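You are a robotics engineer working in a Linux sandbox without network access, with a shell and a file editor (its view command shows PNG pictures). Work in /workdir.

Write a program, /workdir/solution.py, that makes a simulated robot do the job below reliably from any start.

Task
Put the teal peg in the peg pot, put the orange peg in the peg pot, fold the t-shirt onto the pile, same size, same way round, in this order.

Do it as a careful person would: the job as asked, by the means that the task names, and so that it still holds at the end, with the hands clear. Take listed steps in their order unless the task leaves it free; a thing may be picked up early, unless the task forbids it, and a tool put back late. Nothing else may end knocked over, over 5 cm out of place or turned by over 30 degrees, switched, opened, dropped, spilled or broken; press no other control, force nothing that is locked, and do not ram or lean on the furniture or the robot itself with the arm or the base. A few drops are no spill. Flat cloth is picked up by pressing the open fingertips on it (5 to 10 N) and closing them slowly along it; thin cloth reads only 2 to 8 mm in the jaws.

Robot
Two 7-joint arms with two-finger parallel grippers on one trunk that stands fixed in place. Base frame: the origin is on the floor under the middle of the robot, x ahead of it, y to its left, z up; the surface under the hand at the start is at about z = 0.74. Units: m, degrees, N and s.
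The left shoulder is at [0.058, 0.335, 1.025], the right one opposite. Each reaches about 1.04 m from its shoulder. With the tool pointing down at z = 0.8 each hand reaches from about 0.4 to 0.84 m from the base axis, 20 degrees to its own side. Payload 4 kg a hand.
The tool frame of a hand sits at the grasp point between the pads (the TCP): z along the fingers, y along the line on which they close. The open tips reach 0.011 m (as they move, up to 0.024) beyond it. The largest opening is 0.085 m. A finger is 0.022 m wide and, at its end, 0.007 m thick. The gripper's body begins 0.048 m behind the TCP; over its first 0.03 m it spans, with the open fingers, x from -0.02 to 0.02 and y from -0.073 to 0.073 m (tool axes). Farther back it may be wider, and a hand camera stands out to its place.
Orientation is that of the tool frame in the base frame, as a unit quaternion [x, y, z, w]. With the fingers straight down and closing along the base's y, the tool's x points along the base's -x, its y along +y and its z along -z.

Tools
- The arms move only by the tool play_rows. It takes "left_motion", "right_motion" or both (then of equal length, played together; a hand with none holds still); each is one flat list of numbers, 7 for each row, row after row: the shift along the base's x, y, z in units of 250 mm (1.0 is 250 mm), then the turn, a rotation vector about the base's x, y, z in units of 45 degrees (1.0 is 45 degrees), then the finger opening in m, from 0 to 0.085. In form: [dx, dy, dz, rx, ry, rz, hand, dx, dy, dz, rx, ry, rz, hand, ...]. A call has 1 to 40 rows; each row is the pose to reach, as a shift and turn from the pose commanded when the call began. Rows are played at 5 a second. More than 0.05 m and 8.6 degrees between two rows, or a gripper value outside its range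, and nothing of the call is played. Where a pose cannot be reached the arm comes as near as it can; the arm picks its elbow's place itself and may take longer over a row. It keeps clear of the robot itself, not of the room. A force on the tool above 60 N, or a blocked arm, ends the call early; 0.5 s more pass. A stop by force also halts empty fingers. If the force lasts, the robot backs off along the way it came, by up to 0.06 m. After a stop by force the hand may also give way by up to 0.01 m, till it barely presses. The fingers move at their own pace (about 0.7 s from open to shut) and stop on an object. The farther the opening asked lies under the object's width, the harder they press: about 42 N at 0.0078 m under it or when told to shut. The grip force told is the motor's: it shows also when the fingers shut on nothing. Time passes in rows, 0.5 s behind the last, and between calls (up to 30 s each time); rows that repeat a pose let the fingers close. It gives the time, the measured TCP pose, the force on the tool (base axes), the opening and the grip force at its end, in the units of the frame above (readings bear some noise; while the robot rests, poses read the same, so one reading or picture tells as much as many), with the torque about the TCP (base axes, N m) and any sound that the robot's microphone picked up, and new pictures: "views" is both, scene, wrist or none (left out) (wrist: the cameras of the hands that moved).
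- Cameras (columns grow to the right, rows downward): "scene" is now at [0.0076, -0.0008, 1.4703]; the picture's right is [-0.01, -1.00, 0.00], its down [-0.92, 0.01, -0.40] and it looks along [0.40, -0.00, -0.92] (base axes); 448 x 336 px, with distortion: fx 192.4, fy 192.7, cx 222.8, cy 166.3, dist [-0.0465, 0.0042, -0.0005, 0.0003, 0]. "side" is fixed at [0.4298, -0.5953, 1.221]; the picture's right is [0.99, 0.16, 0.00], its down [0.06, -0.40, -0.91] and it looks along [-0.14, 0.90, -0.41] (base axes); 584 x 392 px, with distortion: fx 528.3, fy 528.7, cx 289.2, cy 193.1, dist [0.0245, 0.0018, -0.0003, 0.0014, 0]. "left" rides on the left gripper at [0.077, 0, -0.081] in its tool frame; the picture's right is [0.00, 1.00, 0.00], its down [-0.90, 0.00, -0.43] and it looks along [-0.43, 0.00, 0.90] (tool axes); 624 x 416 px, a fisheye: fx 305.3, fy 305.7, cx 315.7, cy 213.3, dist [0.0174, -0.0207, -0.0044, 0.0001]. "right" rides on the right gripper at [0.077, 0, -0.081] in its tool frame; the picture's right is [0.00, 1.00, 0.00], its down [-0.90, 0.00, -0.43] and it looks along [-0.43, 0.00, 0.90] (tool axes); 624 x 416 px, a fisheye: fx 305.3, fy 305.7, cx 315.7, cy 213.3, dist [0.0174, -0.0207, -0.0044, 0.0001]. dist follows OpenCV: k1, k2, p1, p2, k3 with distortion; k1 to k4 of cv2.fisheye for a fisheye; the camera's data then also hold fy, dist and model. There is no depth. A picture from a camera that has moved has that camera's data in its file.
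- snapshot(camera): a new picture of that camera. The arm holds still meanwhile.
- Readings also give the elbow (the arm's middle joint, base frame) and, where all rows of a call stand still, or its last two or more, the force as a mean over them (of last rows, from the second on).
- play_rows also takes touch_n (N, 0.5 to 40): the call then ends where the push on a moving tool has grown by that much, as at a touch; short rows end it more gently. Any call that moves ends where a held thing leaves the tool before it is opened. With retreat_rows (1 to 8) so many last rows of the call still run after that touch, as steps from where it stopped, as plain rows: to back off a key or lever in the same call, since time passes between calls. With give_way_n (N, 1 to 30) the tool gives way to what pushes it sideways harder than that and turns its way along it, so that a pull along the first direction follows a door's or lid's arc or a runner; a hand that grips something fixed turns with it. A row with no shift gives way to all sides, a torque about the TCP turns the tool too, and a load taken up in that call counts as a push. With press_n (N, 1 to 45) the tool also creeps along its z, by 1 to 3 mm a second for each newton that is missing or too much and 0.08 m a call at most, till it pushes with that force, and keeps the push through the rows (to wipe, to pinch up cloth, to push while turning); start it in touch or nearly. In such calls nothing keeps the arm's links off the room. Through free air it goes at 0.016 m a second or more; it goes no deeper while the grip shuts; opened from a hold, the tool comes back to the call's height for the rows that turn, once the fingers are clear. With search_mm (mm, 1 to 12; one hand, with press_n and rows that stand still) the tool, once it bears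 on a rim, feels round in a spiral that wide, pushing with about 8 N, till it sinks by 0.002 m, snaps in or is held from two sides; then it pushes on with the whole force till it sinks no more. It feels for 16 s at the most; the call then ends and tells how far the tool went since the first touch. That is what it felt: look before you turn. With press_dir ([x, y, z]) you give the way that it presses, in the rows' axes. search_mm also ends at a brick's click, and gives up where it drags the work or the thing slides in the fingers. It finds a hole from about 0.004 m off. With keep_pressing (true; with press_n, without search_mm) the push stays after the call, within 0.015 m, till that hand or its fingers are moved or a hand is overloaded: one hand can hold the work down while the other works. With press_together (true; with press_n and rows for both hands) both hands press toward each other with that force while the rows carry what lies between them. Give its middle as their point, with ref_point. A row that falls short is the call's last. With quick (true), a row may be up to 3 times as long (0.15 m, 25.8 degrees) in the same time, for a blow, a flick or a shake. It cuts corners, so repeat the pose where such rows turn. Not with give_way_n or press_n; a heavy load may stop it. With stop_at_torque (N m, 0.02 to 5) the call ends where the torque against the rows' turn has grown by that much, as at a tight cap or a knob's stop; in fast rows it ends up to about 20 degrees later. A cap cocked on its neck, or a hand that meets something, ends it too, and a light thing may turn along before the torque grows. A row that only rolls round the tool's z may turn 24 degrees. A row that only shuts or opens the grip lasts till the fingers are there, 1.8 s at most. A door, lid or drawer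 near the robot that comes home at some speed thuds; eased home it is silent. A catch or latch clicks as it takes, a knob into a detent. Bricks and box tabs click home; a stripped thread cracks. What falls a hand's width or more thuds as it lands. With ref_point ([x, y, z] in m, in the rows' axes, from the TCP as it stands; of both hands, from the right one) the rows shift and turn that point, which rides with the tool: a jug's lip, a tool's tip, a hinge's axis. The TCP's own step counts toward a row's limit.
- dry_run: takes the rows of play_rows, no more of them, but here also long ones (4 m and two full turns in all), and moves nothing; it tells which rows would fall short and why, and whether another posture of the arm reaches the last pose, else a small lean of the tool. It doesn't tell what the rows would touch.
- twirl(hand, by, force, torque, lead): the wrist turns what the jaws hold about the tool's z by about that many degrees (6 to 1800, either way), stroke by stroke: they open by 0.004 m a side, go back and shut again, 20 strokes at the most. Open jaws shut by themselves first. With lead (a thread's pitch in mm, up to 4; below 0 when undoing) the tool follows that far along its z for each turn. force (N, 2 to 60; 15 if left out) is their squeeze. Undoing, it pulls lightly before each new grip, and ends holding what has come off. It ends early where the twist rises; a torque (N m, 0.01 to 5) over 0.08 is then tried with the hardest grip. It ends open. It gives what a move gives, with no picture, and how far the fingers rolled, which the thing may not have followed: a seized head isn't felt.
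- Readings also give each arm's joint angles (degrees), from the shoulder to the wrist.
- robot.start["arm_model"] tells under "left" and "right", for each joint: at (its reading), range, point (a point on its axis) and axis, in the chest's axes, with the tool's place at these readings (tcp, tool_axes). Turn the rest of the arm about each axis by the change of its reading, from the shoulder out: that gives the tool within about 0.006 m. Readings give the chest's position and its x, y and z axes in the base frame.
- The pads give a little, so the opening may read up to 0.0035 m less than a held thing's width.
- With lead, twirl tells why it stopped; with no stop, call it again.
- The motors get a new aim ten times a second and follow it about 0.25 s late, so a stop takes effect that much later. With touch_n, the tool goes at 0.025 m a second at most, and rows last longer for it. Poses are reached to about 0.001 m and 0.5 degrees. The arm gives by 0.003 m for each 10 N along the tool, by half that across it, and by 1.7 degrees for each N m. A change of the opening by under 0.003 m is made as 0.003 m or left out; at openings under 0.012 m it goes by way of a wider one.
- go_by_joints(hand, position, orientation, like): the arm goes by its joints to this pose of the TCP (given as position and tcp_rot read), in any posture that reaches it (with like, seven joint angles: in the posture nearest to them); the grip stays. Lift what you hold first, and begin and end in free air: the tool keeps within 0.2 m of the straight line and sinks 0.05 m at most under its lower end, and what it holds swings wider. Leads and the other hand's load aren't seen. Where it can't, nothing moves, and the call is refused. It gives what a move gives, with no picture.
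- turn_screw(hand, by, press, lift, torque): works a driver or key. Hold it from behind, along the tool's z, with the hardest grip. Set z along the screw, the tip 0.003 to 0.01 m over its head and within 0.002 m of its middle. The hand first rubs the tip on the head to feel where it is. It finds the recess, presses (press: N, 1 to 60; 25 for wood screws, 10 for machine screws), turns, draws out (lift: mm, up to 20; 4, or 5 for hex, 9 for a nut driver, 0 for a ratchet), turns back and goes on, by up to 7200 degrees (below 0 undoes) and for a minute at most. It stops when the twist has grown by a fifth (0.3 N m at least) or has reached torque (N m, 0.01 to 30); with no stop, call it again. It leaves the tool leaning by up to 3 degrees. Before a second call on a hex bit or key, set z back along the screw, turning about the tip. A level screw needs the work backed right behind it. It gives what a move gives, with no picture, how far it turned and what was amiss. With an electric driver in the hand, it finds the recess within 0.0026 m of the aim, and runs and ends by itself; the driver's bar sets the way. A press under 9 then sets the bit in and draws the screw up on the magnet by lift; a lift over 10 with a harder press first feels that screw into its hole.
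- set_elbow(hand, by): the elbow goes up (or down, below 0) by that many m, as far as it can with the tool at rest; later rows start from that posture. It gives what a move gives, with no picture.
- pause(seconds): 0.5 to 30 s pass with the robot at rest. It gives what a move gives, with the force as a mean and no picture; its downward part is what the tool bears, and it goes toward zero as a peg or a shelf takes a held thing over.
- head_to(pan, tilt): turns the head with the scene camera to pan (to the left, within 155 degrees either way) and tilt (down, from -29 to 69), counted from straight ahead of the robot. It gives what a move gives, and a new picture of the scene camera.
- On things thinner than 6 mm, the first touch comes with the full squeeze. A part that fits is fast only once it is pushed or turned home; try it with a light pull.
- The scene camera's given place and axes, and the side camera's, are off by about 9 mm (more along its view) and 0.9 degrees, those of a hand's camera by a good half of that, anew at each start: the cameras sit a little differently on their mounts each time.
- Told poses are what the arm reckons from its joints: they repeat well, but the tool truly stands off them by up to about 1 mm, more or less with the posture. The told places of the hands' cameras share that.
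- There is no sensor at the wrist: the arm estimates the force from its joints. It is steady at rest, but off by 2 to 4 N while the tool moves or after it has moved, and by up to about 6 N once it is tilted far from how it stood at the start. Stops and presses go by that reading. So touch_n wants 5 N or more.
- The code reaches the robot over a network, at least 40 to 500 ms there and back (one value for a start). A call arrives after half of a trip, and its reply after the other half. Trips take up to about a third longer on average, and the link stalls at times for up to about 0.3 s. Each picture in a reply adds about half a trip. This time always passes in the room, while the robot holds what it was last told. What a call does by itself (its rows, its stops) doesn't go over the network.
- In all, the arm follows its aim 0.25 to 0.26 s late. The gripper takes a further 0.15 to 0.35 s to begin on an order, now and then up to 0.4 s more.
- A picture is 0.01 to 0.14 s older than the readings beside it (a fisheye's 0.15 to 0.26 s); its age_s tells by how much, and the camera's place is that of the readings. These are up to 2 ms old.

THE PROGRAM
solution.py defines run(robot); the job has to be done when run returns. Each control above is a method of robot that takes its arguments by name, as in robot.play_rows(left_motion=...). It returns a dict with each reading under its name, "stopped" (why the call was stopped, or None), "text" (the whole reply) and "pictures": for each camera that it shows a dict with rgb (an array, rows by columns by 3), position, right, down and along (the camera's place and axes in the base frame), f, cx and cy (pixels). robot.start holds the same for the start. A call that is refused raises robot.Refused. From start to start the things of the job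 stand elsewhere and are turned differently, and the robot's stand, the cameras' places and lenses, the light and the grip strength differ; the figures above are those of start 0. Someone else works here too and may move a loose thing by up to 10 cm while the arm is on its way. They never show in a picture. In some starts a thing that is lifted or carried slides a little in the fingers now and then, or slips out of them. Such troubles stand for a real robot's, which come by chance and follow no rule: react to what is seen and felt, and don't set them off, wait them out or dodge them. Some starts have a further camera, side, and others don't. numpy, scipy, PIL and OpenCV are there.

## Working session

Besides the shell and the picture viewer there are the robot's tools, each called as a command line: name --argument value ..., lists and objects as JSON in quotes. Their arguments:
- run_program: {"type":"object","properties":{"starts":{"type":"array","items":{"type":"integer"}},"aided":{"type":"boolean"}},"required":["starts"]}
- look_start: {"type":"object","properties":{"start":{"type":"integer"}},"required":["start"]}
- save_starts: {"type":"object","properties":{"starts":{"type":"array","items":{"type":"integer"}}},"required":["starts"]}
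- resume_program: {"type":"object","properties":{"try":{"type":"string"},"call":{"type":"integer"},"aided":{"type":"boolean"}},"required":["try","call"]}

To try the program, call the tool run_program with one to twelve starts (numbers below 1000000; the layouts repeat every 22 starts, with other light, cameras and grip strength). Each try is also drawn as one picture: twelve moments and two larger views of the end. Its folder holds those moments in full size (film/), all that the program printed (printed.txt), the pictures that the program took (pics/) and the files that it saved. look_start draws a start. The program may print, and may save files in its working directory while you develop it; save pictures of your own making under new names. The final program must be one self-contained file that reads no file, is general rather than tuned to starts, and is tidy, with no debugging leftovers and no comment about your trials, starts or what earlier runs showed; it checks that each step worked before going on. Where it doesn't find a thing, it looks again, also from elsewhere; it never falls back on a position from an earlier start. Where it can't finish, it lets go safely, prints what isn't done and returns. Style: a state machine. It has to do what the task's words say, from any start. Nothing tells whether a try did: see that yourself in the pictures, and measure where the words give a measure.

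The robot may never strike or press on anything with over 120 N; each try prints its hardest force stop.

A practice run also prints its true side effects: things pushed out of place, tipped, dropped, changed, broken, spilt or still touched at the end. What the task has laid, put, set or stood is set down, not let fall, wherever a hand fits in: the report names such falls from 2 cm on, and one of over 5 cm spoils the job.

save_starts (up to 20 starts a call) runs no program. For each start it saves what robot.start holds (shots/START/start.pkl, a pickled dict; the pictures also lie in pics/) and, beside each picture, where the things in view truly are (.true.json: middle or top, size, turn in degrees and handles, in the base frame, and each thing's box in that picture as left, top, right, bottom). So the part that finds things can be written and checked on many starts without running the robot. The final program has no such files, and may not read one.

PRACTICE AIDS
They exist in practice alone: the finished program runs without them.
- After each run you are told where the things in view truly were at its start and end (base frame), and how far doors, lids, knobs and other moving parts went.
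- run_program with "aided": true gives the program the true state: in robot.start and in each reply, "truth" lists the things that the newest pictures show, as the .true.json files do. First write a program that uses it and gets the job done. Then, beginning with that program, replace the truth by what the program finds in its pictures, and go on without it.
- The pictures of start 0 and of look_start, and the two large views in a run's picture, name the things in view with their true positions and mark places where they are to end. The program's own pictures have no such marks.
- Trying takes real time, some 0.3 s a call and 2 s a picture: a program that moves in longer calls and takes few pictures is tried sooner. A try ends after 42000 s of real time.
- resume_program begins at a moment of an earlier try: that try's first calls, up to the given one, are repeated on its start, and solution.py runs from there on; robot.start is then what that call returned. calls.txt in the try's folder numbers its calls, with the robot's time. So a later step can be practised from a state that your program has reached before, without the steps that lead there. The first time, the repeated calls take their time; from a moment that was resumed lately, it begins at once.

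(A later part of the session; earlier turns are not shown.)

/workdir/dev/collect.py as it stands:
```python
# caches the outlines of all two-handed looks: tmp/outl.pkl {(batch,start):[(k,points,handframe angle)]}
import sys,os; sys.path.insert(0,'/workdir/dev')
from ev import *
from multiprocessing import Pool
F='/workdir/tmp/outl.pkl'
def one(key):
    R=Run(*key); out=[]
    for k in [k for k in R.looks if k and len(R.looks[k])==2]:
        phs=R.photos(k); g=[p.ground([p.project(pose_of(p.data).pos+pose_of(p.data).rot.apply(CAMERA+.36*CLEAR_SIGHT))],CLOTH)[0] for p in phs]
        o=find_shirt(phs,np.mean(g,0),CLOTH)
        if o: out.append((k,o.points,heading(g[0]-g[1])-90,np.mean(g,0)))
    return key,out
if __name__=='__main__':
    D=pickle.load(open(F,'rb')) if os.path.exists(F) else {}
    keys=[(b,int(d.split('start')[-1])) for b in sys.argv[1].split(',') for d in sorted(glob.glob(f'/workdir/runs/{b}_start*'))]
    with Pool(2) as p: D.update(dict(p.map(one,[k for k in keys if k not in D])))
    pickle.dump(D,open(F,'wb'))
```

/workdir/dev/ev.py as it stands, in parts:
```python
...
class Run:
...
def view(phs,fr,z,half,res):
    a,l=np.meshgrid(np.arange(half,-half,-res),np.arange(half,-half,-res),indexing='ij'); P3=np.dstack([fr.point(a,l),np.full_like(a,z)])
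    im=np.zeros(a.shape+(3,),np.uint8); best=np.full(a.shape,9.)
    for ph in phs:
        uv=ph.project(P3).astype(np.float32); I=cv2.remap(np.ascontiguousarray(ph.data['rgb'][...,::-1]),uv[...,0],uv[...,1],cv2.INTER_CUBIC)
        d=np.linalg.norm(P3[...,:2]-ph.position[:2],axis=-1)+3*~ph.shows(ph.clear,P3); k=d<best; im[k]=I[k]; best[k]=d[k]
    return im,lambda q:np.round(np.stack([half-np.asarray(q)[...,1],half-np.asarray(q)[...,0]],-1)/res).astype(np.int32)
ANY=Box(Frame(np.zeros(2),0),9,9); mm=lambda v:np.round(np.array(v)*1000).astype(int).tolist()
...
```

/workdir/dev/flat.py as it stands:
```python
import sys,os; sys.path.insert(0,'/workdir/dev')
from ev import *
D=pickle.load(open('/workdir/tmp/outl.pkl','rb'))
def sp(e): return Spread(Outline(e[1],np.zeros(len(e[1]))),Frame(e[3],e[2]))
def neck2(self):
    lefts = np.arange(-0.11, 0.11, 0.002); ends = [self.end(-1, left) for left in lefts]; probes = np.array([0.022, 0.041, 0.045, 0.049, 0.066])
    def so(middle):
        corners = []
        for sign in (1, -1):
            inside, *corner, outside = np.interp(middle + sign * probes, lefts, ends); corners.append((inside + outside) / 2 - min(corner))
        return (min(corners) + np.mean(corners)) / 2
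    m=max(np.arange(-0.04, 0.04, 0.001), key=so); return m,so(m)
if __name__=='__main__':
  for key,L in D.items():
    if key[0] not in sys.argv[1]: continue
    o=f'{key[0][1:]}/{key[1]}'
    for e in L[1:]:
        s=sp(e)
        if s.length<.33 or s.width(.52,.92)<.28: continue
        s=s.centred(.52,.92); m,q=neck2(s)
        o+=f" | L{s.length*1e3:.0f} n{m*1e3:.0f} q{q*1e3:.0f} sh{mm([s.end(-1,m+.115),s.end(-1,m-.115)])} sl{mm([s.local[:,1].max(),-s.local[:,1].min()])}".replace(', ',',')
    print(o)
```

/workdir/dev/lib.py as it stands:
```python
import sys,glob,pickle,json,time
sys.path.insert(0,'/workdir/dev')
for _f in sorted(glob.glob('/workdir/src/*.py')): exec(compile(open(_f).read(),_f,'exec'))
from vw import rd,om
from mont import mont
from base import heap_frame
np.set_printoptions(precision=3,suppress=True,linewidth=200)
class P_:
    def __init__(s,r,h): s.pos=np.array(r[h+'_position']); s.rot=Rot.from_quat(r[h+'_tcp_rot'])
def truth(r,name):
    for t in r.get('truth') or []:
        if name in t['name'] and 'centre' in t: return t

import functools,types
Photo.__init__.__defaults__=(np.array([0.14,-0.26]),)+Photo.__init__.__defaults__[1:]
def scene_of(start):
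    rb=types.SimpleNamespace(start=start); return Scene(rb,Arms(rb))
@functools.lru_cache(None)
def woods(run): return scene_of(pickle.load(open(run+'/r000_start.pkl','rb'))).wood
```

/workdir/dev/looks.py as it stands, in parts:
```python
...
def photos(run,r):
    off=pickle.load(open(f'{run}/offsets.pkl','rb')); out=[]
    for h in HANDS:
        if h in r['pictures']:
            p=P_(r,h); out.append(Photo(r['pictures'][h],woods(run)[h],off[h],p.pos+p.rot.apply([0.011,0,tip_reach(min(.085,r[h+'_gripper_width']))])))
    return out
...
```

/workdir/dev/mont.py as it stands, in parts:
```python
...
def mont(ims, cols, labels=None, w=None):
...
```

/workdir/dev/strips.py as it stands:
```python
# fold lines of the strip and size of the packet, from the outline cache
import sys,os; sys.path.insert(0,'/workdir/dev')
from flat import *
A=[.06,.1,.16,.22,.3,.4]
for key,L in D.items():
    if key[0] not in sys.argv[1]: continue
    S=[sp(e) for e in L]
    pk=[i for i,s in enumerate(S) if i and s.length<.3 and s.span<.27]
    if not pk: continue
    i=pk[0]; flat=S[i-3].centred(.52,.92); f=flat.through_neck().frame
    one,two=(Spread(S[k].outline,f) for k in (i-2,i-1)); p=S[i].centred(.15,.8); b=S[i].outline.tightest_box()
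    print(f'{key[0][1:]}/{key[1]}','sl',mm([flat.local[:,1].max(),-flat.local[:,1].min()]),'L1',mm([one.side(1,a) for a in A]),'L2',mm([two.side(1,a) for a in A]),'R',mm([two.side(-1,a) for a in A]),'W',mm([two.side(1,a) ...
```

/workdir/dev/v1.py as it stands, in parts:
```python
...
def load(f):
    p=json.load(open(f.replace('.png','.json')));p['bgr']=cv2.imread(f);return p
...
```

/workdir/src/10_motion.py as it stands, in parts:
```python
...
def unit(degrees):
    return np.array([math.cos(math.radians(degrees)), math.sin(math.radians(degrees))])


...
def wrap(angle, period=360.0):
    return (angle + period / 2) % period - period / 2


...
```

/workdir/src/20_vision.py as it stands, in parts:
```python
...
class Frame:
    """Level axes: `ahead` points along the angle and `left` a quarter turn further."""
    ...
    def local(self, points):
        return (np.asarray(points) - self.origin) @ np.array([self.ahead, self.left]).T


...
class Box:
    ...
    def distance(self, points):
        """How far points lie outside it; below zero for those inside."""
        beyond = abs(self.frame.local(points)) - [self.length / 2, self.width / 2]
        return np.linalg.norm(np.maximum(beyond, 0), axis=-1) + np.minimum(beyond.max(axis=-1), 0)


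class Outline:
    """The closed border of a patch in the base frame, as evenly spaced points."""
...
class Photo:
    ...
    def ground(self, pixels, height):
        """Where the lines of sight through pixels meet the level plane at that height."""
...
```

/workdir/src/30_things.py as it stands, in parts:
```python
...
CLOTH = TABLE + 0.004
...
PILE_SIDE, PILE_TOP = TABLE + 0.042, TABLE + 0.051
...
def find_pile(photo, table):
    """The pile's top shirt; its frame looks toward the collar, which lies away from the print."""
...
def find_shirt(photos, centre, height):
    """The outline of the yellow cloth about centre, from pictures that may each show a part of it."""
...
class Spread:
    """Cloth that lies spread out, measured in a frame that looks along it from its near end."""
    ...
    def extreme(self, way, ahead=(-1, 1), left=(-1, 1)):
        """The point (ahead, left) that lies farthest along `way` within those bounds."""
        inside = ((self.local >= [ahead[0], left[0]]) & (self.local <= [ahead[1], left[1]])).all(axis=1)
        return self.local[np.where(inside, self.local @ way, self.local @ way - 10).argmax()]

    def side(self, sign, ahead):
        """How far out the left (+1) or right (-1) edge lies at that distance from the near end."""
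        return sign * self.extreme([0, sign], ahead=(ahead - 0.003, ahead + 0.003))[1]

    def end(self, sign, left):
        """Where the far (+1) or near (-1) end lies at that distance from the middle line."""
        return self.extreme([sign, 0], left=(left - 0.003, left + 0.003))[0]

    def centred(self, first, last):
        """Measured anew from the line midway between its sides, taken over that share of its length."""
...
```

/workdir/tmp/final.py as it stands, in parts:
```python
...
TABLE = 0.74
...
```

View /workdir/tmp/a.png

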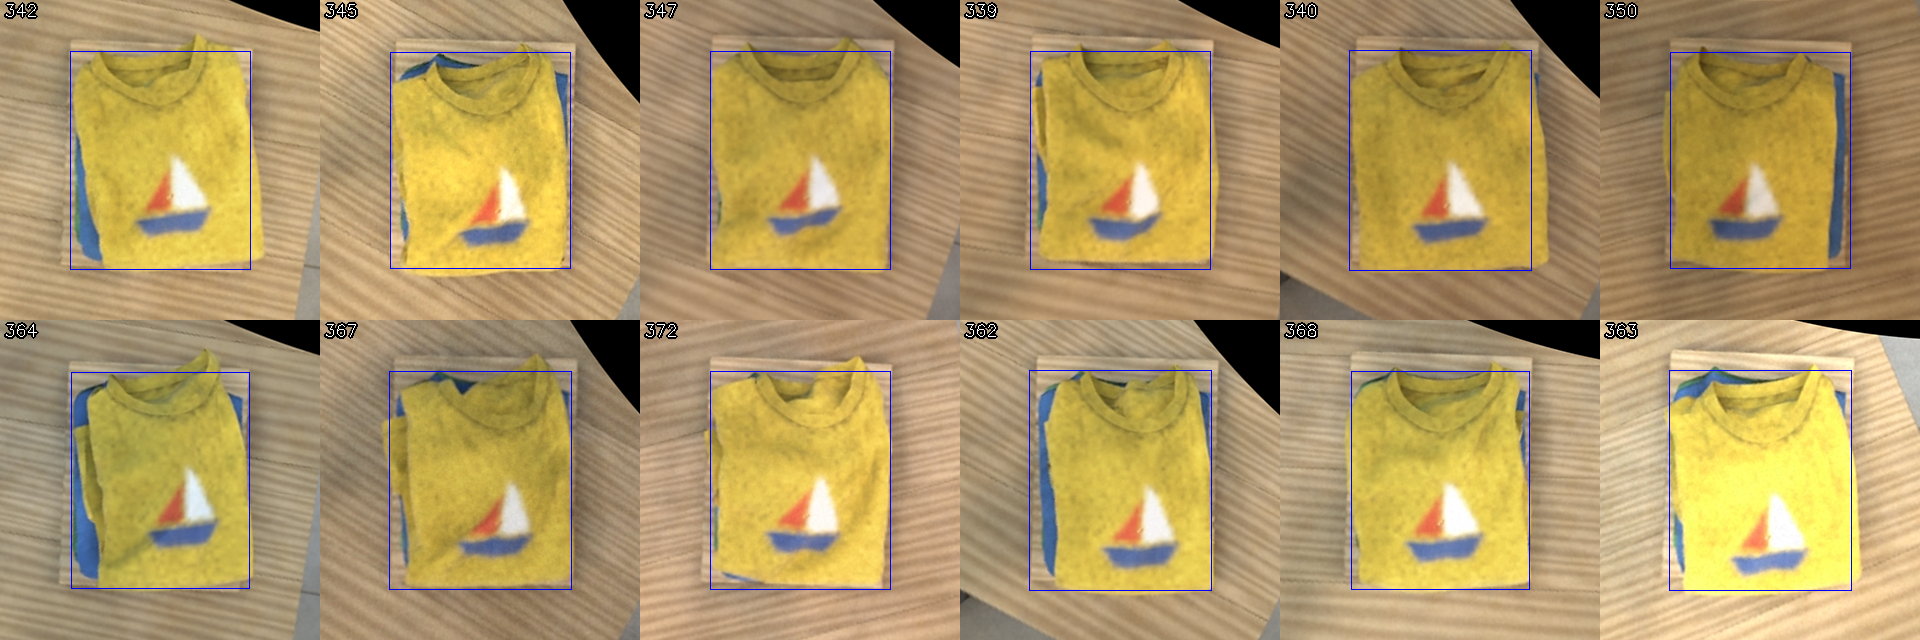

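```bash
cd /workdir; cat dev/ends.py | head -40; cat > dev/shear.py <<'E'
# shape of the packet before the transfer and of the shirt on the pile
import sys,os; sys.path.insert(0,'/workdir/dev')
from flat import *
from multiprocessing import Pool
def shape(s):
    a=np.linspace(.12,.75,15)*s.length
    l=np.array([s.side(1,x) for x in a]); r=np.array([s.side(-1,x) for x in a]); mid=np.median((l-r)/2)
    ang=lambda y,x:math.degrees(math.atan(stats.siegelslopes(y,x)[0]))
    w=np.linspace(-.06,.06,15)+mid
    c=[s.extreme([1,0],left=(mid+lo,mid+hi))[0] for lo,hi in ((.02,.09),(-.09,-.02))]
    sh=[s.end(1,mid+k) for k in (.068,-.068)]
    return [ang(l,a),ang(-r,a),-ang([s.end(-1,x) for x in w],w),(c[1]-c[0])*1e3,(sh[1]-sh[0])*1e3,s.length*1e3,s.span*1e3,np.median(l+r)*1e3]
def one(key):
    R=Run(*key); two=[k for k in R.looks if k and len(R.looks[k])==2]; pile=None; ends=[]
    for k in [k for k in R.looks if k>two[-1] and 'right' in R.looks[k]]:
        phs=R.photos(k); o=pile and find_shirt(phs,pile.centre,PILE_TOP+.012)
        if o and pile.distance(o.centre)<0: ends.append(o)
        else: pile=find_pile(phs[0],ANY) or pile
    return key,(pile,ends) if ends else None
if __name__=='__main__':
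    F='/workdir/tmp/ends2.pkl'; E=pickle.load(open(F,'rb')) if os.path.exists(F) else {}
    keys=[k for k in D if k[0] in sys.argv[1] and k not in E]
    with Pool(2) as p: E.update({k:v and ((v[0].centre,v[0].frame.angle,v[0].length,v[0].width),[o.points for o in v[1]]) for k,v in p.map(one,keys)})
    pickle.dump(E,open(F,'wb')); rows=[]
    for key in D:
        if key[0] not in sys.argv[1] or not E.get(key): continue
        (c,a,L,W),pts=E[key]; pf=Frame(c,a); o=Outline(pts[0],np.zeros(len(pts[0]))); pk=sp(D[key][-1]).centred(.15,.8)
        log=f'/workdir/runs/{key[0]}_start{key[1]}/log.txt'; sk=sf=np.nan
        if os.path.exists(log):
            m=[l.split() for l in open(log) if 'SHORT' in l]
            if m and len(m[-1])>2: sf,sk=float(m[-1][1]),float(m[-1][2])
        s=Spread(o,pf); q=pf.local(o.points); mid=np.median([(s.side(1,x)-s.side(-1,x))/2 for x in np.linspace(.12,.75,15)*s.length])
        rows.append((sk,sf,key,shape(pk),shape(s),[(-q[:,0].min()-L/2)*1e3,(q[:,0].max()-L/2)*1e3,(-q[:,1].min()-W/2)*1e3,(q[:,1].max()-W/2)*1e3,mid*1e3],wrap(a-pk.frame.angle)))
    f=lambda v:' '.join(f'{x:4.0f}' for x in v)
    print('skew short | before: left right fold dcollar dshoulder L span W | after | overhang back collar right left, mid | turn')
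    for sk,sf,key,b,a,o,t in sorted(rows,key=lambda r:(np.nan_to_num(r[0],nan=99),np.nan_to_num(r[1]))): print(f'{key[0][1:]}/{key[1]:3d} {sk:3.0f} {sf*1e3:3.0f} |',f(b),'|',f(a),'|',f(o),f'| {t:.0f}')
    pickle.dump(rows,open('/workdir/tmp/shear.pkl','wb'))
E
python dev/collect.py 017,019,022,023; python dev/shear.py 017,019,022,023
```

```text
import sys,re; sys.path.insert(0,'/workdir/dev')
from flat import *
for key,L in D.items():
    if key[0] not in ('019','022'): continue
    S=[sp(e) for e in L]; st=[s for s in S[2:] if s.length>.39 and s.span<.22]
    if not st: continue
    s=st[-1].centred(.15,.9); log=open(f'/workdir/runs/{key[0]}_start{key[1]}/log.txt').read().split('\n')
    P=eval([l for l in log if 'PINCH' in l and 'fold_across' in l][0].split('PINCH')[1])['hands']
    print(key[1],*[f"| w{P[h][3]*1e3:.1f} {mm([s.end(-1,SIDE[h]*l) for l in (.045,.055,.061,.065,.069,.073,.077,.081)])} side {mm([s.side(SIDE[h],a) for a in (.03,.05)])}".ljust(62) for h in HANDS])
skew short | before: left right fold dcollar dshoulder L span W | after | overhang back collar right left, mid | turn
22/351  10   0 |    2    1   -7   -7   -4  227  173  163 |    6   13   -2  -16  -31  210  190  171 |   -4   -4    3    8    4 | 21
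19/210  10  72 |    1    2  -13  -24  -35  270  181  168 |   12    4   -0    5  -24  218  200  183 |   23  -21   -9   31   13 | -10
19/200  20   0 |   -0   -0    1   -8   22  233  175  173 |    7   -0   -2    4    2  222  184  172 |   -4    6    3   -0   -5 | -20
19/204  20   0 |   -0   -0    3    6  -20  221  180  177 |    7    6   -1    8  -14  224  199  180 |    0    6    5   14    2 | -20
19/311  20   0 |   -2    1   -1   -4    2  231  169  166 |    5    3    2    5   -3  222  176  168 |    2    4   -3   -1    1 | -8
19/313  20   0 |    2   -2    4    6   11  259  180  174 |    5    5    2   -2   -5  222  185  173 |    6   -4    0    4    0 | 12
19/317  20   0 |   -2    3    4   -4   23  229  166  161 |    5    1    2   10   12  228  176  168 |    1   10    1   -3   -5 | 9
19/318  20   0 |    2   -2    1  -16   -5  218  174  168 |    8   -0   -4   -6   15  214  173  159 |   -2   -1    5  -12  -10 | 17
19/326  20   0 |   -0    0    0  -11   -4  240  173  169 |    9    1    0    1    1  222  182  164 |    0    2    3   -3   -7 | -10
19/329  20   0 |   -1   -3    0    4   -7  240  192  184 |    7    3    1   12   -0  201  200  181 |    5  -22    2   17    4 | 23
22/330  20   0 |   -0   -1   -2   -6    2  223  183  174 |    3   -0   -3   -5   -5  234  175  167 |   -1   18    4   -9   -8 | 18
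22/333  20   0 |    1   -2    1  -10   40  239  166  163 |    5    2   -3   10   33  231  162  150 |    9    5   -3  -15   -7 | -2
22/337  20   0 |   -3   -2   -5  -16  -41  246  198  180 |   11    1  -10   12   -2  212  191  176 |    7  -12   -8   18    8 | -20
22/339  20   0 |   -1   -1    0    1   -6  224  174  166 |    9    3   -0    4    2  222  189  175 |   -6   11    9    0   -8 | 12
22/340  20   0 |   -1    1    4   -6    7  234  180  177 |   11    3    2    6   11  229  206  188 |    0   10   22    1  -13 | 32
22/343  20   0 |    1   -0    1    0   -5  222  168  166 |    1    5   -3    1   -2  216  175  165 |   -0   -1   -5    1    4 | 15
22/348  20   0 |   -2    1    0  -12   -6  234  179  171 |    9    3    1    5   -3  216  191  179 |    2   -2    1   10    2 | -7
23/352  20   0 |   -3    1   -0   15   19  235  197  188 |   -8   -1   -5    1   24  223  209  202 |    9   -4    7   20    5 | 11
23/354  20   0 |   -5    3   -2   -2   -4  221  171  164 |    7   -0   -3    6   -7  215  187  179 |   -5    3   -2   10    3 | -22
23/355  20   0 |   -1    0    3    9   -8  240  173  171 |    5    7   -4    7   13  229  178  165 |    5    6   -7    3    4 | -2
23/358  20   0 |   -0    0   -2  -10  -11  237  185  184 |    7    2   -3   -5  -20  226  199  184 |   -1    9   11    9   -5 | -36
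23/359  20   0 |    0    1   -2  -11  -12  229  178  173 |    9    2   -2    1   -4  208  180  168 |   -6   -1   -3    3   -1 | -22
23/362  20   0 |   -1    2    1   -0   23  230  166  163 |    6    3   -1    7  -11  230  168  157 |    5    6    4  -17  -12 | 29
23/368  20   0 |   -0   -0    4    3   14  241  174  172 |    7    4    3    6   15  230  186  176 |    3    9    2    5    1 | 8
22/347  20  12 |   -3    2   -1   -4   -9  229  183  178 |    5   -3   -2    8    1  236  185  176 |    4   15    4    2   -2 | 13
22/345  20  20 |   -2    2   -1   14    0  233  164  159 |    8    1    3   22   22  232  176  168 |    8    8   -3   -1   -2 | 23
23/367  20  20 |   -1    2    0    3   14  222  175  169 |   13    2    1   27   15  233  192  174 |   -2   16    3    7   -4 | 28
23/372  30   4 |   -1    1   -3    3    1  229  182  178 |    6   -3   -1   16   14  227  186  172 |   -5   14    1    6   -1 | -19
19/328  30   8 |   -1    2   -1   -0    8  238  171  167 |    7    1   -3    7   10  224  177  163 |    5    1  -10    7    7 | -21
22/350  30  16 |    2   -2   -2   -2   18  235  174  171 |    5   -4   -5   -7   -1  225  173  167 |    4    4  -14    7   11 | -16
19/319  30  28 |   -0    0    1   -8  -18  233  177  175 |    3    3   -0   16   -6  239  181  169 |    7   14  -13   13   14 | -24
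23/363  30  28 |   -2    3    3    3  -13  230  182  178 |    4    2    0   16   14  233  188  175 |    7    5  -16   22   15 | -20
19/320  30  32 |    1   -2    1   -8  -18  241  183  177 |   14    5    2   14  -14  230  195  165 |    1   11   14    2  -14 | 11
22/342  30  44 |   -1    1   -4   -9  -10  241  168  163 |   10    6    5   16   -6  238  186  172 |    1   19   17  -10  -14 | 8
23/364  30  52 |   -1    1    0   -6  -27  223  159  156 |    8    5    3   26  -15  242  178  164 |    3   23    5   -4   -5 | 15
17/200 nan nan |   -3    2    4   13   17  234  196  184 |    8    6    3   22   23  225  215  202 |   -2    7   12   23    5 | -22
17/201 nan nan |    0    0   -0   -1    4  230  175  171 |    9    3   -1   -4   -5  225  186  175 |   -1    8    4    2   -3 | -4
17/202 nan nan |    3   -4   -1   11    3  237  194  186 |    8    0    3   11   13  226  195  189 |    6    4    6    9   -1 | 14
17/203 nan nan |    1   -3    4   -1   -2  227  179  175 |    7    7    2    3  -24  219  185  169 |    0    2   -2    8    2 | 12
17/204 nan nan |    4   -2    2    7   11  219  203  197 |    3    7    4    8   25  224  215  204 |    3    5   15   21    3 | -37
17/205 nan nan |   -2    2   -1   -7    2  226  183  178 |    8   -0    1    8    3  221  188  177 |    1    1    4    3   -4 | -23
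17/206 nan nan |    1   -3    1   -2   -1  229  183  175 |    7    7   -0    5   -5  224  193  178 |    3    4    1   12    2 | -9
17/207 nan nan |    1   -3   -1   20   14  248  184  176 |    4    6   -1   18   28  238  190  179 |   12    7   11   -2   -9 | 3
17/208 nan nan |   -1   -1   -1    8    5  236  180  171 |    3    0   -2   18   12  236  194  185 |    6   11    8    4   -4 | 26
17/209 nan nan |   -0   -0    3   -1   -4  231  178  177 |    6    0   -2    1    1  222  175  172 |    5   -2  -16   11   13 | -25
17/211 nan nan |   -1    1    5    6    8  238  183  181 |    2    5   -0    5    4  226  189  181 |    2    6    2    6    5 | 11
```

```bash
cd /workdir; cat > dev/comp.py <<'E'
import sys; sys.path.insert(0,'/workdir/dev')
from flat import *
E=pickle.load(open('/workdir/tmp/ends2.pkl','rb')); rows=pickle.load(open('/workdir/tmp/shear.pkl','rb'))
G={}
for sk,sf,key,b,a,o,t in rows:
    if key in (('019',210),('017',200),('017',204),('023',352)) or sk==10: continue
    (c,an,L,W),pts=E[key]; q=Frame(c,an).local(pts[0])
    g='?' if sk!=sk else 'nopull' if sf<.003 else 'pull'
    G.setdefault(g,[]).append((q,L,W,key))
def over(q,L,W,t,dx,dy):
    q=q@np.array([unit(-t),unit(-t+90)]).T+[dx,dy]
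    return np.array([-q[:,0].min()-L/2,q[:,0].max()-L/2,-q[:,1].min()-W/2,q[:,1].max()-W/2])*1e3
for g,l in G.items():
    print(g,len(l))
    for t in (0,-1,-2,-3,-4,-5,-6):
        O=np.array([over(q,L,W,t,0,0) for q,L,W,k in l]); m=O.mean(0); dx,dy=(m[0]-m[1])/2e3,(m[2]-m[3])/2e3
        O2=np.array([over(q,L,W,t,dx,dy) for q,L,W,k in l])
        print(t,m.round(1),'sd',O.std(0).round(1),'max mean',O.max(1).mean().round(1),'centred',O2.max(1).mean().round(1),np.sort(O2.max(1))[::-1][:6].round())
E
python dev/comp.py
```

```text
? 9
0 [3.9 4.5 2.  6. ] sd [3.6 3.8 7.2 4.4] max mean 9.1 centred 8.6 [13. 11. 10.  9.  9.  8.]
-1 [4.  3.9 1.3 5.3] sd [3.8 3.9 7.2 4.5] max mean 8.8 centred 8.2 [13. 10.  9.  9.  9.  8.]
-2 [4.3 3.5 0.9 4.6] sd [4.2 3.8 7.  4.7] max mean 8.7 centred 8.1 [14. 10. 10.  9.  8.  8.]
-3 [4.8 3.1 0.6 4.3] sd [4.5 3.7 6.8 4.5] max mean 8.7 centred 8.1 [15. 11. 10.  9.  7.  7.]
-4 [5.5 3.  0.7 4.4] sd [4.8 3.8 6.5 4.2] max mean 8.8 centred 8.3 [16. 12. 10.  9.  7.  6.]
-5 [6.4 2.9 0.8 4.5] sd [5.  4.1 6.3 4.2] max mean 9.1 centred 8.8 [17. 13. 10.  9.  8.  6.]
-6 [7.3 2.9 0.9 4.9] sd [5.3 4.3 6.2 4.8] max mean 9.8 centred 9.7 [18. 14. 10. 10.  9.  8.]
nopull 21
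0 [1.  2.9 2.1 1.8] sd [4.1 8.4 6.5 9.4] max mean 9.6 centred 9.5 [22. 19. 17. 17. 14. 11.]
-1 [1.3 2.4 1.5 1. ] sd [4.1 8.4 6.5 9.5] max mean 9.1 centred 9.0 [21. 18. 18. 17. 14. 11.]
-2 [1.8 2.1 1.1 0.3] sd [4.2 8.3 6.6 9.3] max mean 8.8 centred 8.9 [20. 18. 17. 16. 13. 12.]
-3 [ 2.3  1.8  0.8 -0.1] sd [4.1 8.4 6.7 9. ] max mean 8.6 centred 8.8 [20. 19. 17. 16. 12. 12.]
-4 [ 3.   1.8  0.7 -0.2] sd [4.2 8.5 6.9 8.5] max mean 8.7 centred 8.9 [20. 19. 16. 16. 13. 13.]
-5 [3.7 2.1 0.6 0.1] sd [4.2 8.8 7.2 7.9] max mean 9.0 centred 9.1 [20. 20. 15. 15. 14. 14.]
-6 [4.6 2.4 0.8 0.6] sd [4.2 9.1 7.4 7.4] max mean 9.3 centred 9.5 [20. 20. 15. 15. 14. 14.]
pull 11
0 [ 3.  11.9 -1.1  4.6] sd [ 3.8  6.4 10.6  8.1] max mean 14.6 centred 13.6 [20. 19. 19. 17. 12. 12.]
-1 [ 3.  11.3 -1.9  4. ] sd [ 3.6  6.2 10.6  8.1] max mean 13.7 centred 12.9 [18. 18. 18. 16. 11. 11.]
-2 [ 3.2 10.7 -2.5  3.4] sd [ 3.4  6.  10.6  8. ] max mean 12.9 centred 12.1 [18. 17. 17. 14. 11. 11.]
-3 [ 3.4 10.  -2.8  2.8] sd [ 3.3  5.9 10.5  8.2] max mean 12.2 centred 11.5 [17. 16. 16. 12. 10. 10.]
-4 [ 3.7  9.3 -2.9  2.4] sd [ 3.3  5.8 10.3  8.4] max mean 11.6 centred 11.0 [17. 15. 15. 11. 10. 10.]
-5 [ 4.3  8.6 -2.9  2.5] sd [ 3.5  5.8 10.   9. ] max mean 11.4 centred 10.8 [17. 15. 14. 11. 10.  9.]
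-6 [ 4.9  8.2 -2.5  3. ] sd [3.6 5.6 9.8 9.7] max mean 11.4 centred 11.0 [17. 16. 13. 12. 10. 10.]
```

```bash
cd /workdir; python - <<'E'
import pickle,glob
f=sorted(glob.glob('runs/023_start364/r*_straighten.pkl'))[-1]
r=pickle.load(open(f,'rb'))
for t in r['truth']:
    if 'shirt' in t['name'] or 'pile' in t['name']: print(t)
E
```

```text
{'name': 'yellow t-shirt', 'centre': [0.776, -0.53, 0.806], 'corners': [[0.671, -0.478, 0.81], [0.702, -0.627, 0.805], [0.925, -0.546, 0.8], [0.858, -0.438, 0.801]], 'top_z': 0.835, 'own_corners': [[0.833, -0.49, 0.799], [0.848, -0.506, 0.807], [0.774, -0.572, 0.807], [0.809, -0.504, 0.803]], 'lies_open': 0.24, 'neck': [0.894, -0.503, 0.792]}
{'name': 'folded blue t-shirt', 'centre': [0.786, -0.519, 0.78], 'size': [0.189, 0.229, 0.021], 'yaw': -82.0, 'tilt': 0, 'foot_top_z': [0.77, 0.791]}
{'name': 'folded green t-shirt', 'centre': [0.797, -0.508, 0.759], 'size': [0.189, 0.229, 0.021], 'yaw': -85.0, 'tilt': 0, 'foot_top_z': [0.747, 0.771]}
```

```bash
cd /workdir; python dev/strips.py 022,023 | cut -c1-200; for n in 364 362 354 372 358; do echo $n; grep -E "PINCH.*fold_(left|right)" runs/023_start$n/log.txt | sed 's/.*hands//' | tr '\n' ' '; echo; done; echo 333;  grep -E "PINCH.*fold_(left|right)" runs/022_start333/log.txt | sed 's/.*hands//' | tr '\n' ' '; ls runs/023_start364/film runs/023_start364/pics | tr '\n' ' '
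```

```text
22/330 sl [199, 218] L1 [96, 93, 85, 88, 89, 91] L2 [95, 91, 84, 84, 82, 85] R [80, 81, 83, 87, 90, 85] W [175, 172, 167, 171, 172, 171] pk [223, 183, 174, 178]
22/333 sl [207, 241] L1 [90, 88, 85, 86, 86, 86] L2 [95, 94, 89, 88, 85, 80] R [53, 54, 55, 56, 62, 68] W [148, 148, 144, 144, 146, 148] pk [239, 166, 163, 167]
22/337 sl [210, 209] L1 [98, 95, 91, 91, 89, 82] L2 [98, 94, 88, 89, 89, 87] R [71, 73, 75, 80, 82, 84] W [169, 167, 164, 168, 171, 171] pk [246, 198, 180, 201]
22/339 sl [202, 234] L1 [90, 90, 88, 89, 83, 69] L2 [91, 91, 87, 88, 82, 77] R [85, 88, 80, 83, 81, 78] W [176, 180, 168, 171, 164, 155] pk [224, 174, 166, 174]
22/340 sl [194, 245] L1 [99, 100, 96, 95, 89, 69] L2 [99, 100, 97, 96, 92, 78] R [81, 84, 79, 77, 86, 97] W [180, 184, 176, 174, 178, 175] pk [234, 180, 177, 180]
22/342 sl [209, 238] L1 [87, 91, 85, 83, 77, 65] L2 [88, 91, 83, 80, 76, 72] R [77, 81, 82, 84, 84, 81] W [164, 172, 165, 164, 160, 153] pk [241, 168, 163, 168]
22/343 sl [206, 221] L1 [79, 80, 80, 82, 82, 73] L2 [77, 77, 75, 76, 76, 73] R [82, 86, 84, 84, 85, 82] W [158, 163, 158, 160, 161, 155] pk [222, 168, 166, 168]
22/345 sl [212, 237] L1 [86, 85, 82, 83, 79, 68] L2 [84, 82, 78, 79, 79, 80] R [80, 83, 82, 80, 76, 63] W [164, 165, 160, 159, 156, 144] pk [233, 164, 159, 163]
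22/347 sl [235, 228] L1 [82, 83, 79, 80, 78, 69] L2 [85, 84, 79, 78, 82, 85] R [92, 95, 92, 91, 89, 78] W [177, 180, 171, 169, 171, 164] pk [229, 183, 177, 180]
22/348 sl [216, 227] L1 [93, 94, 87, 88, 81, 66] L2 [94, 95, 86, 86, 84, 78] R [88, 91, 87, 85, 87, 84] W [182, 185, 174, 171, 171, 161] pk [234, 179, 172, 176]
22/350 sl [245, 245] L1 [82, 85, 85, 87, 85, 85] L2 [78, 81, 77, 77, 77, 82] R [77, 81, 84, 87, 89, 91] W [155, 162, 162, 165, 166, 173] pk [235, 174, 171, 174]
22/351 sl [201, 229] L1 [70, 73, 74, 76, 82, 81] L2 [68, 72, 75, 79, 88, 95] R [99, 99, 94, 85, 87, 85] W [167, 171, 169, 165, 175, 180] pk [236, 183, 180, 187]
23/352 sl [199, 230] L1 [95, 86, 92, 94, 93, 78] L2 [98, 91, 95, 98, 99, 89] R [90, 93, 86, 80, 79, 69] W [188, 184, 182, 178, 178, 159] pk [235, 197, 187, 197]
23/354 sl [187, 222] L1 [82, 83, 83, 82, 78, 63] L2 [80, 81, 79, 77, 74, 65] R [87, 88, 86, 87, 83, 81] W [168, 169, 165, 164, 157, 145] pk [221, 171, 163, 169]
23/355 sl [214, 215] L1 [82, 79, 78, 84, 87, 85] L2 [79, 77, 72, 76, 76, 76] R [83, 87, 87, 90, 92, 89] W [162, 163, 159, 165, 168, 165] pk [240, 173, 171, 174]
23/358 sl [236, 179] L1 [84, 86, 84, 85, 87, 89] L2 [84, 86, 84, 84, 85, 84] R [92, 96, 98, 96, 97, 97] W [176, 182, 182, 180, 181, 181] pk [237, 185, 184, 185]
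23/359 sl [210, 218] L1 [92, 89, 84, 86, 87, 84] L2 [91, 88, 81, 80, 82, 85] R [81, 83, 85, 86, 86, 80] W [172, 172, 166, 166, 167, 165] pk [229, 178, 172, 178]
23/362 sl [219, 249] L1 [88, 91, 89, 86, 81, 67] L2 [85, 87, 83, 82, 81, 75] R [74, 77, 79, 79, 80, 80] W [159, 164, 162, 162, 161, 155] pk [230, 166, 163, 166]
23/363 sl [215, 217] L1 [87, 90, 89, 92, 89, 82] L2 [87, 89, 88, 90, 88, 80] R [80, 83, 82, 79, 78, 80] W [167, 172, 171, 169, 166, 160] pk [230, 182, 178, 183]
23/364 sl [217, 199] L1 [85, 87, 85, 84, 78, 64] L2 [106, 107, 98, 93, 85, 73] R [46, 52, 57, 64, 73, 82] W [151, 159, 156, 157, 159, 155] pk [223, 159, 156, 159]
23/367 sl [224, 242] L1 [91, 90, 84, 86, 80, 70] L2 [90, 90, 82, 84, 81, 80] R [74, 79, 81, 84, 83, 82] W [165, 169, 163, 168, 165, 162] pk [222, 175, 169, 172]
23/368 sl [209, 238] L1 [101, 100, 95, 92, 86, 70] L2 [100, 98, 90, 89, 86, 81] R [69, 73, 77, 81, 83, 84] W [169, 171, 167, 170, 169, 165] pk [241, 174, 172, 176]
23/372 sl [235, 242] L1 [100, 95, 89, 88, 83, 71] L2 [101, 96, 91, 90, 90, 90] R [81, 83, 84, 82, 79, 73] W [181, 179, 175, 172, 169, 163] pk [229, 182, 177, 182]
364
': {'right': ([0.5227, 0.0847, 0.7385], 220.5, 0.03, 0.0022)}} ': {'left': ([0.8524, 0.0537, 0.7433], 180.5, 0.03, 0.0025)}} ': {'left': ([0.5607, -0.2808, 0.7415], 140.5, 0.03, 0.0025)}} ': {'right': ([0.8482, -0.2395, 0.7423], 180.5, 0.03, 0.004)}} 
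362
': {'right': ([0.5158, 0.0863, 0.7385], 219.7, 0.03, 0.0037)}} ': {'left': ([0.801, 0.0462, 0.7423], 179.7, 0.03, 0.0031)}} ': {'left': ([0.4917, -0.3291, 0.7415], 139.7, 0.03, 0.002)}} ': {'right': ([0.7802, -0.2583, 0.7423], 179.7, 0.03, 0.0024)}} 
354
': {'right': ([0.3957, 0.068, 0.7385], 222.3, 0.03, 0.0041)}} ': {'left': ([0.7159, 0.0562, 0.7423], 182.3, 0.03, 0.0023)}} ': {'left': ([0.4395, -0.2979, 0.7396], 142.3, 0.03, 0.0041)}} ': {'right': ([0.7205, -0.231, 0.7423], 182.3, 0.03, 0.0029)}} 
372
': {'right': ([0.4779, 0.0913, 0.7385], 221.9, 0.03, 0.0031)}} ': {'left': ([0.7916, 0.0407, 0.7423], 181.9, 0.03, 0.0024)}} ': {'left': ([0.5173, -0.3443, 0.7426], 141.9, 0.03, 0.0024)}} ': {'right': ([0.8015, -0.2545, 0.7423], 181.9, 0.03, 0.0024)}} 
358
': {'right': ([0.3615, 0.1352, 0.7385], 235.2, 0.03, 0.0025)}} ': {'left': ([0.6801, 0.1394, 0.7423], 195.2, 0.03, 0.0032)}} ': {'left': ([0.4848, -0.2276, 0.7385], 155.2, 0.03, 0.0032)}} ': {'right': ([0.7491, -0.1384, 0.7423], 195.2, 0.03, 0.0025)}} 
333
': {'right': ([0.4421, -0.0395, 0.7385], 222.5, 0.03, 0.0044)}} ': {'left': ([0.7172, -0.0559, 0.7423], 182.5, 0.03, 0.0024)}} ': {'left': ([0.442, -0.4429, 0.7447], 142.5, 0.03, 0.0028)}} ': {'right': ([0.7431, -0.3472, 0.7423], 182.5, 0.03, 0.004)}} runs/023_start364/film: 00_0s.png 01_19s.png 02_38s.png 03_59s.png 04_78s.png 05_100s.png 06_136s.png 07_166s.png 08_197s.png 09_233s.png 10_278s.png 11_323s.png  runs/023_start364/pics: 000_left.json 000_left.png 000_right.json 000_right.png 000_scene.json 000_scene.png 000_side.json 000_side.png 006_scene.json 006_scene.png 007_right.json 007_right.png 010_left.json 010_left.png 011_left.json 011_left.png 023_left.json 023_left.png 024_left.json 024_left.png 037_left.json 037_left.png 038_left.json 038_left.png 041_right.json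 041_right.png 052_left.json 052_left.png 052_right.json 052_right.png 062_left.json 062_left.png 062_right.json 062_right.png 072_left.json 072_left.png 072_right.json 072_right.png 087_left.json 087_left.png 087_right.json 087_right.png 102_left.json 102_left.png 102_right.json 102_right.png 110_left.json 110_left.png 110_right.json 110_right.png 113_right.json 113_right.png 130_right.json 130_right.png 132_left.json 132_left.png 
```

```bash
cd /workdir; cat > dev/big.py <<'E'
import sys; sys.path.insert(0,'/workdir/dev')
from ev import *
ims=[];lab=[]
for b,n,idx in eval(sys.argv[1]):
    R=Run(b,n); two=[k for k in R.looks if k and len(R.looks[k])==2]; fr=None
    for i in idx:
        phs=R.photos(two[i])
        if fr is None:
            c=np.mean([p.ground([[p.data['cx'],p.data['cy']*.6]],TABLE)[0] for p in phs],0); fr=Frame(find_shirt(phs,c,CLOTH).centre,0)
        ims.append(view(phs[::-1][:1] if len(sys.argv)>3 else phs,fr,.746,.26,.001)[0]); lab.append(f'{n} {two[i]}')
cv2.imwrite('/workdir/tmp/a.png',mont(ims,int(sys.argv[2]),lab))
E
python dev/big.py "[('022',333,[-4,-3,-2]),('023',364,[-4,-3,-2])]" 3 r; sed -n '/== fold_right_side/,/== fold_across/p' runs/022_start333/log.txt | cut -c1-260;  sed -n '/== fold_right_side/,/== fold_across/p' runs/023_start364/log.txt | cut -c1-260
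```

```text
== fold_right_side
66 [+2692] fold_right_side rest<make_way_for play_rows n8 t204.8  | r [0.349, -0.52, 1.06] F[0.3, 0.7, 1.1] w0.0852 j[-94, 25, -86, 97, 25, 82, -28]
67 [+2706] fold_right_side unwind<rest go_by_joints n0 t209.5  | l [0.533, -0.091, 1.018] F[0.4, -0.6, 0.5] w0.0848 j[41, 47, -1, 40, 1, 91, -134] | r [0.35, -0.52, 1.059] F[0.8, 1.4, -1.0] w0.0852 j[-35, 6, -2, 98, 0, 76, 1]
68 [+2720] fold_right_side pinch<pinch play_rows n21 t214.6  | l [0.432, -0.435, 0.796] F[1.1, -0.4, -1.6] w0.03 j[68, 73, -10, 36, 37, 46, -50]
69 [+2734] fold_right_side pinch<pinch play_rows n2 t215.7  | l [0.432, -0.435, 0.767] F[1.2, -0.4, 3.1] w0.03 j[68, 75, -9, 36, 38, 44, -52]
70 [+2783] fold_right_side pinch<pinch play_rows n2 t217.2  | l [0.433, -0.435, 0.767] F[1.3, 1.7, 4.1] w0.0028 j[68, 75, -9, 36, 38, 44, -52]
    PINCH {'tag': 'fold_right_side', 'call': 68, 'hands': {'left': ([0.442, -0.4429, 0.7447], 142.5, 0.03, 0.0028)}}
71 [+2826] fold_right_side fold_side<fold_right_side play_rows n1 t218.3  | l [0.431, -0.435, 0.776] F[1.2, 0.8, -1.6] w0.0028 j[68, 74, -10, 36, 37, 45, -52]
72 [+2928] fold_right_side pinch<pinch play_rows n14 t221.9  | r [0.735, -0.348, 0.795] F[1.8, 0.2, 0.6] w0.0304 j[-6, 52, -7, 78, 7, 30, 0]
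73 [+2959] fold_right_side pinch<pinch play_rows n2 t223.0  | r [0.735, -0.348, 0.767] F[0.6, -0.2, 5.0] w0.0308 j[-6, 54, -6, 79, 7, 27, 0]
74 [+3035] fold_right_side pinch<pinch play_rows n2 t225.7  | r [0.736, -0.347, 0.768] F[-0.5, 0.6, 6.3] w0.004 j[-6, 54, -6, 79, 7, 27, 0]
    PINCH {'tag': 'fold_right_side', 'call': 72, 'hands': {'right': ([0.7431, -0.3472, 0.7423], 182.5, 0.03, 0.004)}}
75 [+3151] fold_right_side carry<carry play_rows n13 t229.0  | l [0.434, -0.193, 0.788] F[1.2, -0.6, 1.1] w0.0024 j[50, 54, -11, 74, 17, 44, -90] | r [0.737, -0.268, 0.774] F[-0.1, 0.3, 3.5] w0.004 j[4, 54, -3, 78, 6, 28, -8]
76 [+3249] fold_right_side release<fold_side play_rows n5 t231.2  | l [0.431, -0.163, 0.838] F[0.3, 0.0, -0.9] w0.0304 j[48, 47, -12, 78, 16, 47, -88] | r [0.735, -0.229, 0.823] F[1.1, 0.4, -0.3] w0.03 j[9, 50, -1, 75, 6, 35, -11]
77 [+3276] fold_right_side fold_side<fold_right_side play_rows n8 t233.4  | l [0.413, -0.118, 0.863] F[0.2, -0.7, -0.8] w0.0304 j[39, 39, -24, 95, 35, 37, -44] | r [0.735, -0.229, 0.921] F[1.5, 0.5, -0.4] w0.03 j[8, 43, -2, 69, 5, 48, -10]
78 [+3291] fold_right_side look<spread play_rows n20 t238.2  | l [0.533, -0.09, 1.017] F[0.6, -1.0, -0.5] w0.0848 j[42, 47, 0, 41, 0, 90, -134] | r [0.551, -0.338, 1.018] F[0.5, 1.3, -0.3] w0.0852 j[10, 26, 17, 78, -8, 76, -80]
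      TRUE own [[0.743, -0.208, 0.756], [0.745, -0.226, 0.757], [0.451, -0.156, 0.781], [0.439, -0.203, 0.753]] neck [0.328, -0.229, 0.742] open 0.43 top 0.784 corners [[0.336, -0.141, 0.748], [0.322, -0.281, 0.747], [0.752, -0.277, 0.753], [0.75, -0.132, 0.74
    spread {'origin': [0.3254, -0.2263], 'angle': 2.5} len 0.436 area 0.0613
== fold_across
== fold_right_side
65 [+2225] fold_right_side rest<make_way_for play_rows n11 t200.6  | r [0.35, -0.519, 1.06] F[-0.5, 0.2, -0.1] w0.0853 j[-55, 7, -25, 97, 3, 76, -2]
66 [+2244] fold_right_side pinch<pinch play_rows n19 t205.2  | l [0.555, -0.276, 0.795] F[1.0, 0.4, 1.6] w0.0299 j[47, 71, -19, 35, 25, 60, -21]
67 [+2276] fold_right_side pinch<pinch play_rows n2 t206.3  | l [0.555, -0.277, 0.769] F[-1.1, 0.4, 6.0] w0.0299 j[47, 73, -19, 36, 25, 58, -21]
68 [+2341] fold_right_side pinch<pinch play_rows n2 t207.9  | l [0.557, -0.276, 0.769] F[0.5, 1.9, 8.1] w0.0025 j[47, 72, -19, 36, 25, 58, -21]
    PINCH {'tag': 'fold_right_side', 'call': 66, 'hands': {'left': ([0.5607, -0.2808, 0.7415], 140.5, 0.03, 0.0025)}}
69 [+2395] fold_right_side fold_side<fold_right_side play_rows n4 t209.5  | l [0.549, -0.271, 0.772] F[-0.6, 0.6, 0.5] w0.0025 j[53, 60, -2, 72, 38, 16, -48]
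70 [+2492] fold_right_side pinch<pinch play_rows n17 t213.8  | r [0.84, -0.24, 0.796] F[-2.3, -0.1, -0.7] w0.0295 j[0, 68, -25, 43, 32, 53, -21]
71 [+2532] fold_right_side pinch<pinch play_rows n2 t215.0  | r [0.841, -0.239, 0.767] F[0.3, -1.4, 1.8] w0.0295 j[0, 70, -24, 44, 32, 50, -21]
72 [+2717] fold_right_side pinch<pinch play_rows n2 t220.8  | r [0.841, -0.239, 0.767] F[0.5, -1.3, 3.6] w0.004 j[0, 70, -24, 45, 32, 49, -22]
    PINCH {'tag': 'fold_right_side', 'call': 70, 'hands': {'right': ([0.8482, -0.2395, 0.7423], 180.5, 0.03, 0.004)}}
73 [+2837] fold_right_side carry<carry play_rows n12 t224.0  | l [0.56, -0.1, 0.785] F[-0.6, -1.0, 0.4] w0.0025 j[37, 55, -8, 70, 10, 45, -68] | r [0.844, -0.15, 0.774] F[-1.5, 1.1, 1.9] w0.004 j[9, 74, -22, 34, 31, 56, -25]
74 [+2952] fold_right_side release<fold_side play_rows n5 t226.4  | l [0.559, -0.069, 0.838] F[-0.1, 0.8, 0.1] w0.0302 j[33, 49, -10, 73, 10, 48, -66] | r [0.843, -0.11, 0.822] F[-0.5, 0.6, 0.9] w0.0299 j[13, 71, -21, 32, 30, 59, -28]
75 [+2960] fold_right_side fold_side<fold_right_side play_rows n8 t228.8  | l [0.544, 0.003, 0.863] F[-2.2, 1.2, 1.0] w0.0302 j[16, 40, -26, 94, 27, 34, -15] | r [0.842, -0.111, 0.92] F[-1.8, 0.7, 0.1] w0.0299 j[12, 63, -23, 34, 32, 62, -28]
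76 [+2980] fold_right_side look<spread play_rows n20 t233.4  | l [0.644, 0.032, 1.016] F[-1.5, -0.4, 1.1] w0.0853 j[28, 47, 2, 40, -2, 86, -117] | r [0.673, -0.222, 1.019] F[0.3, 0.0, -1.4] w0.0853 j[5, 48, -15, 39, 11, 94, -104]
      TRUE own [[0.875, -0.095, 0.754], [0.871, -0.114, 0.76], [0.567, -0.11, 0.756], [0.543, -0.06, 0.765]] neck [0.453, -0.074, 0.742] open 0.44 top 0.788 corners [[0.438, -0.126, 0.742], [0.874, -0.18, 0.742], [0.883, -0.032, 0.751], [0.448, -0.019, 0.742]]
    spread {'origin': [0.4411, -0.1032], 'angle': 0.5} len 0.453 area 0.0649
== fold_across
```

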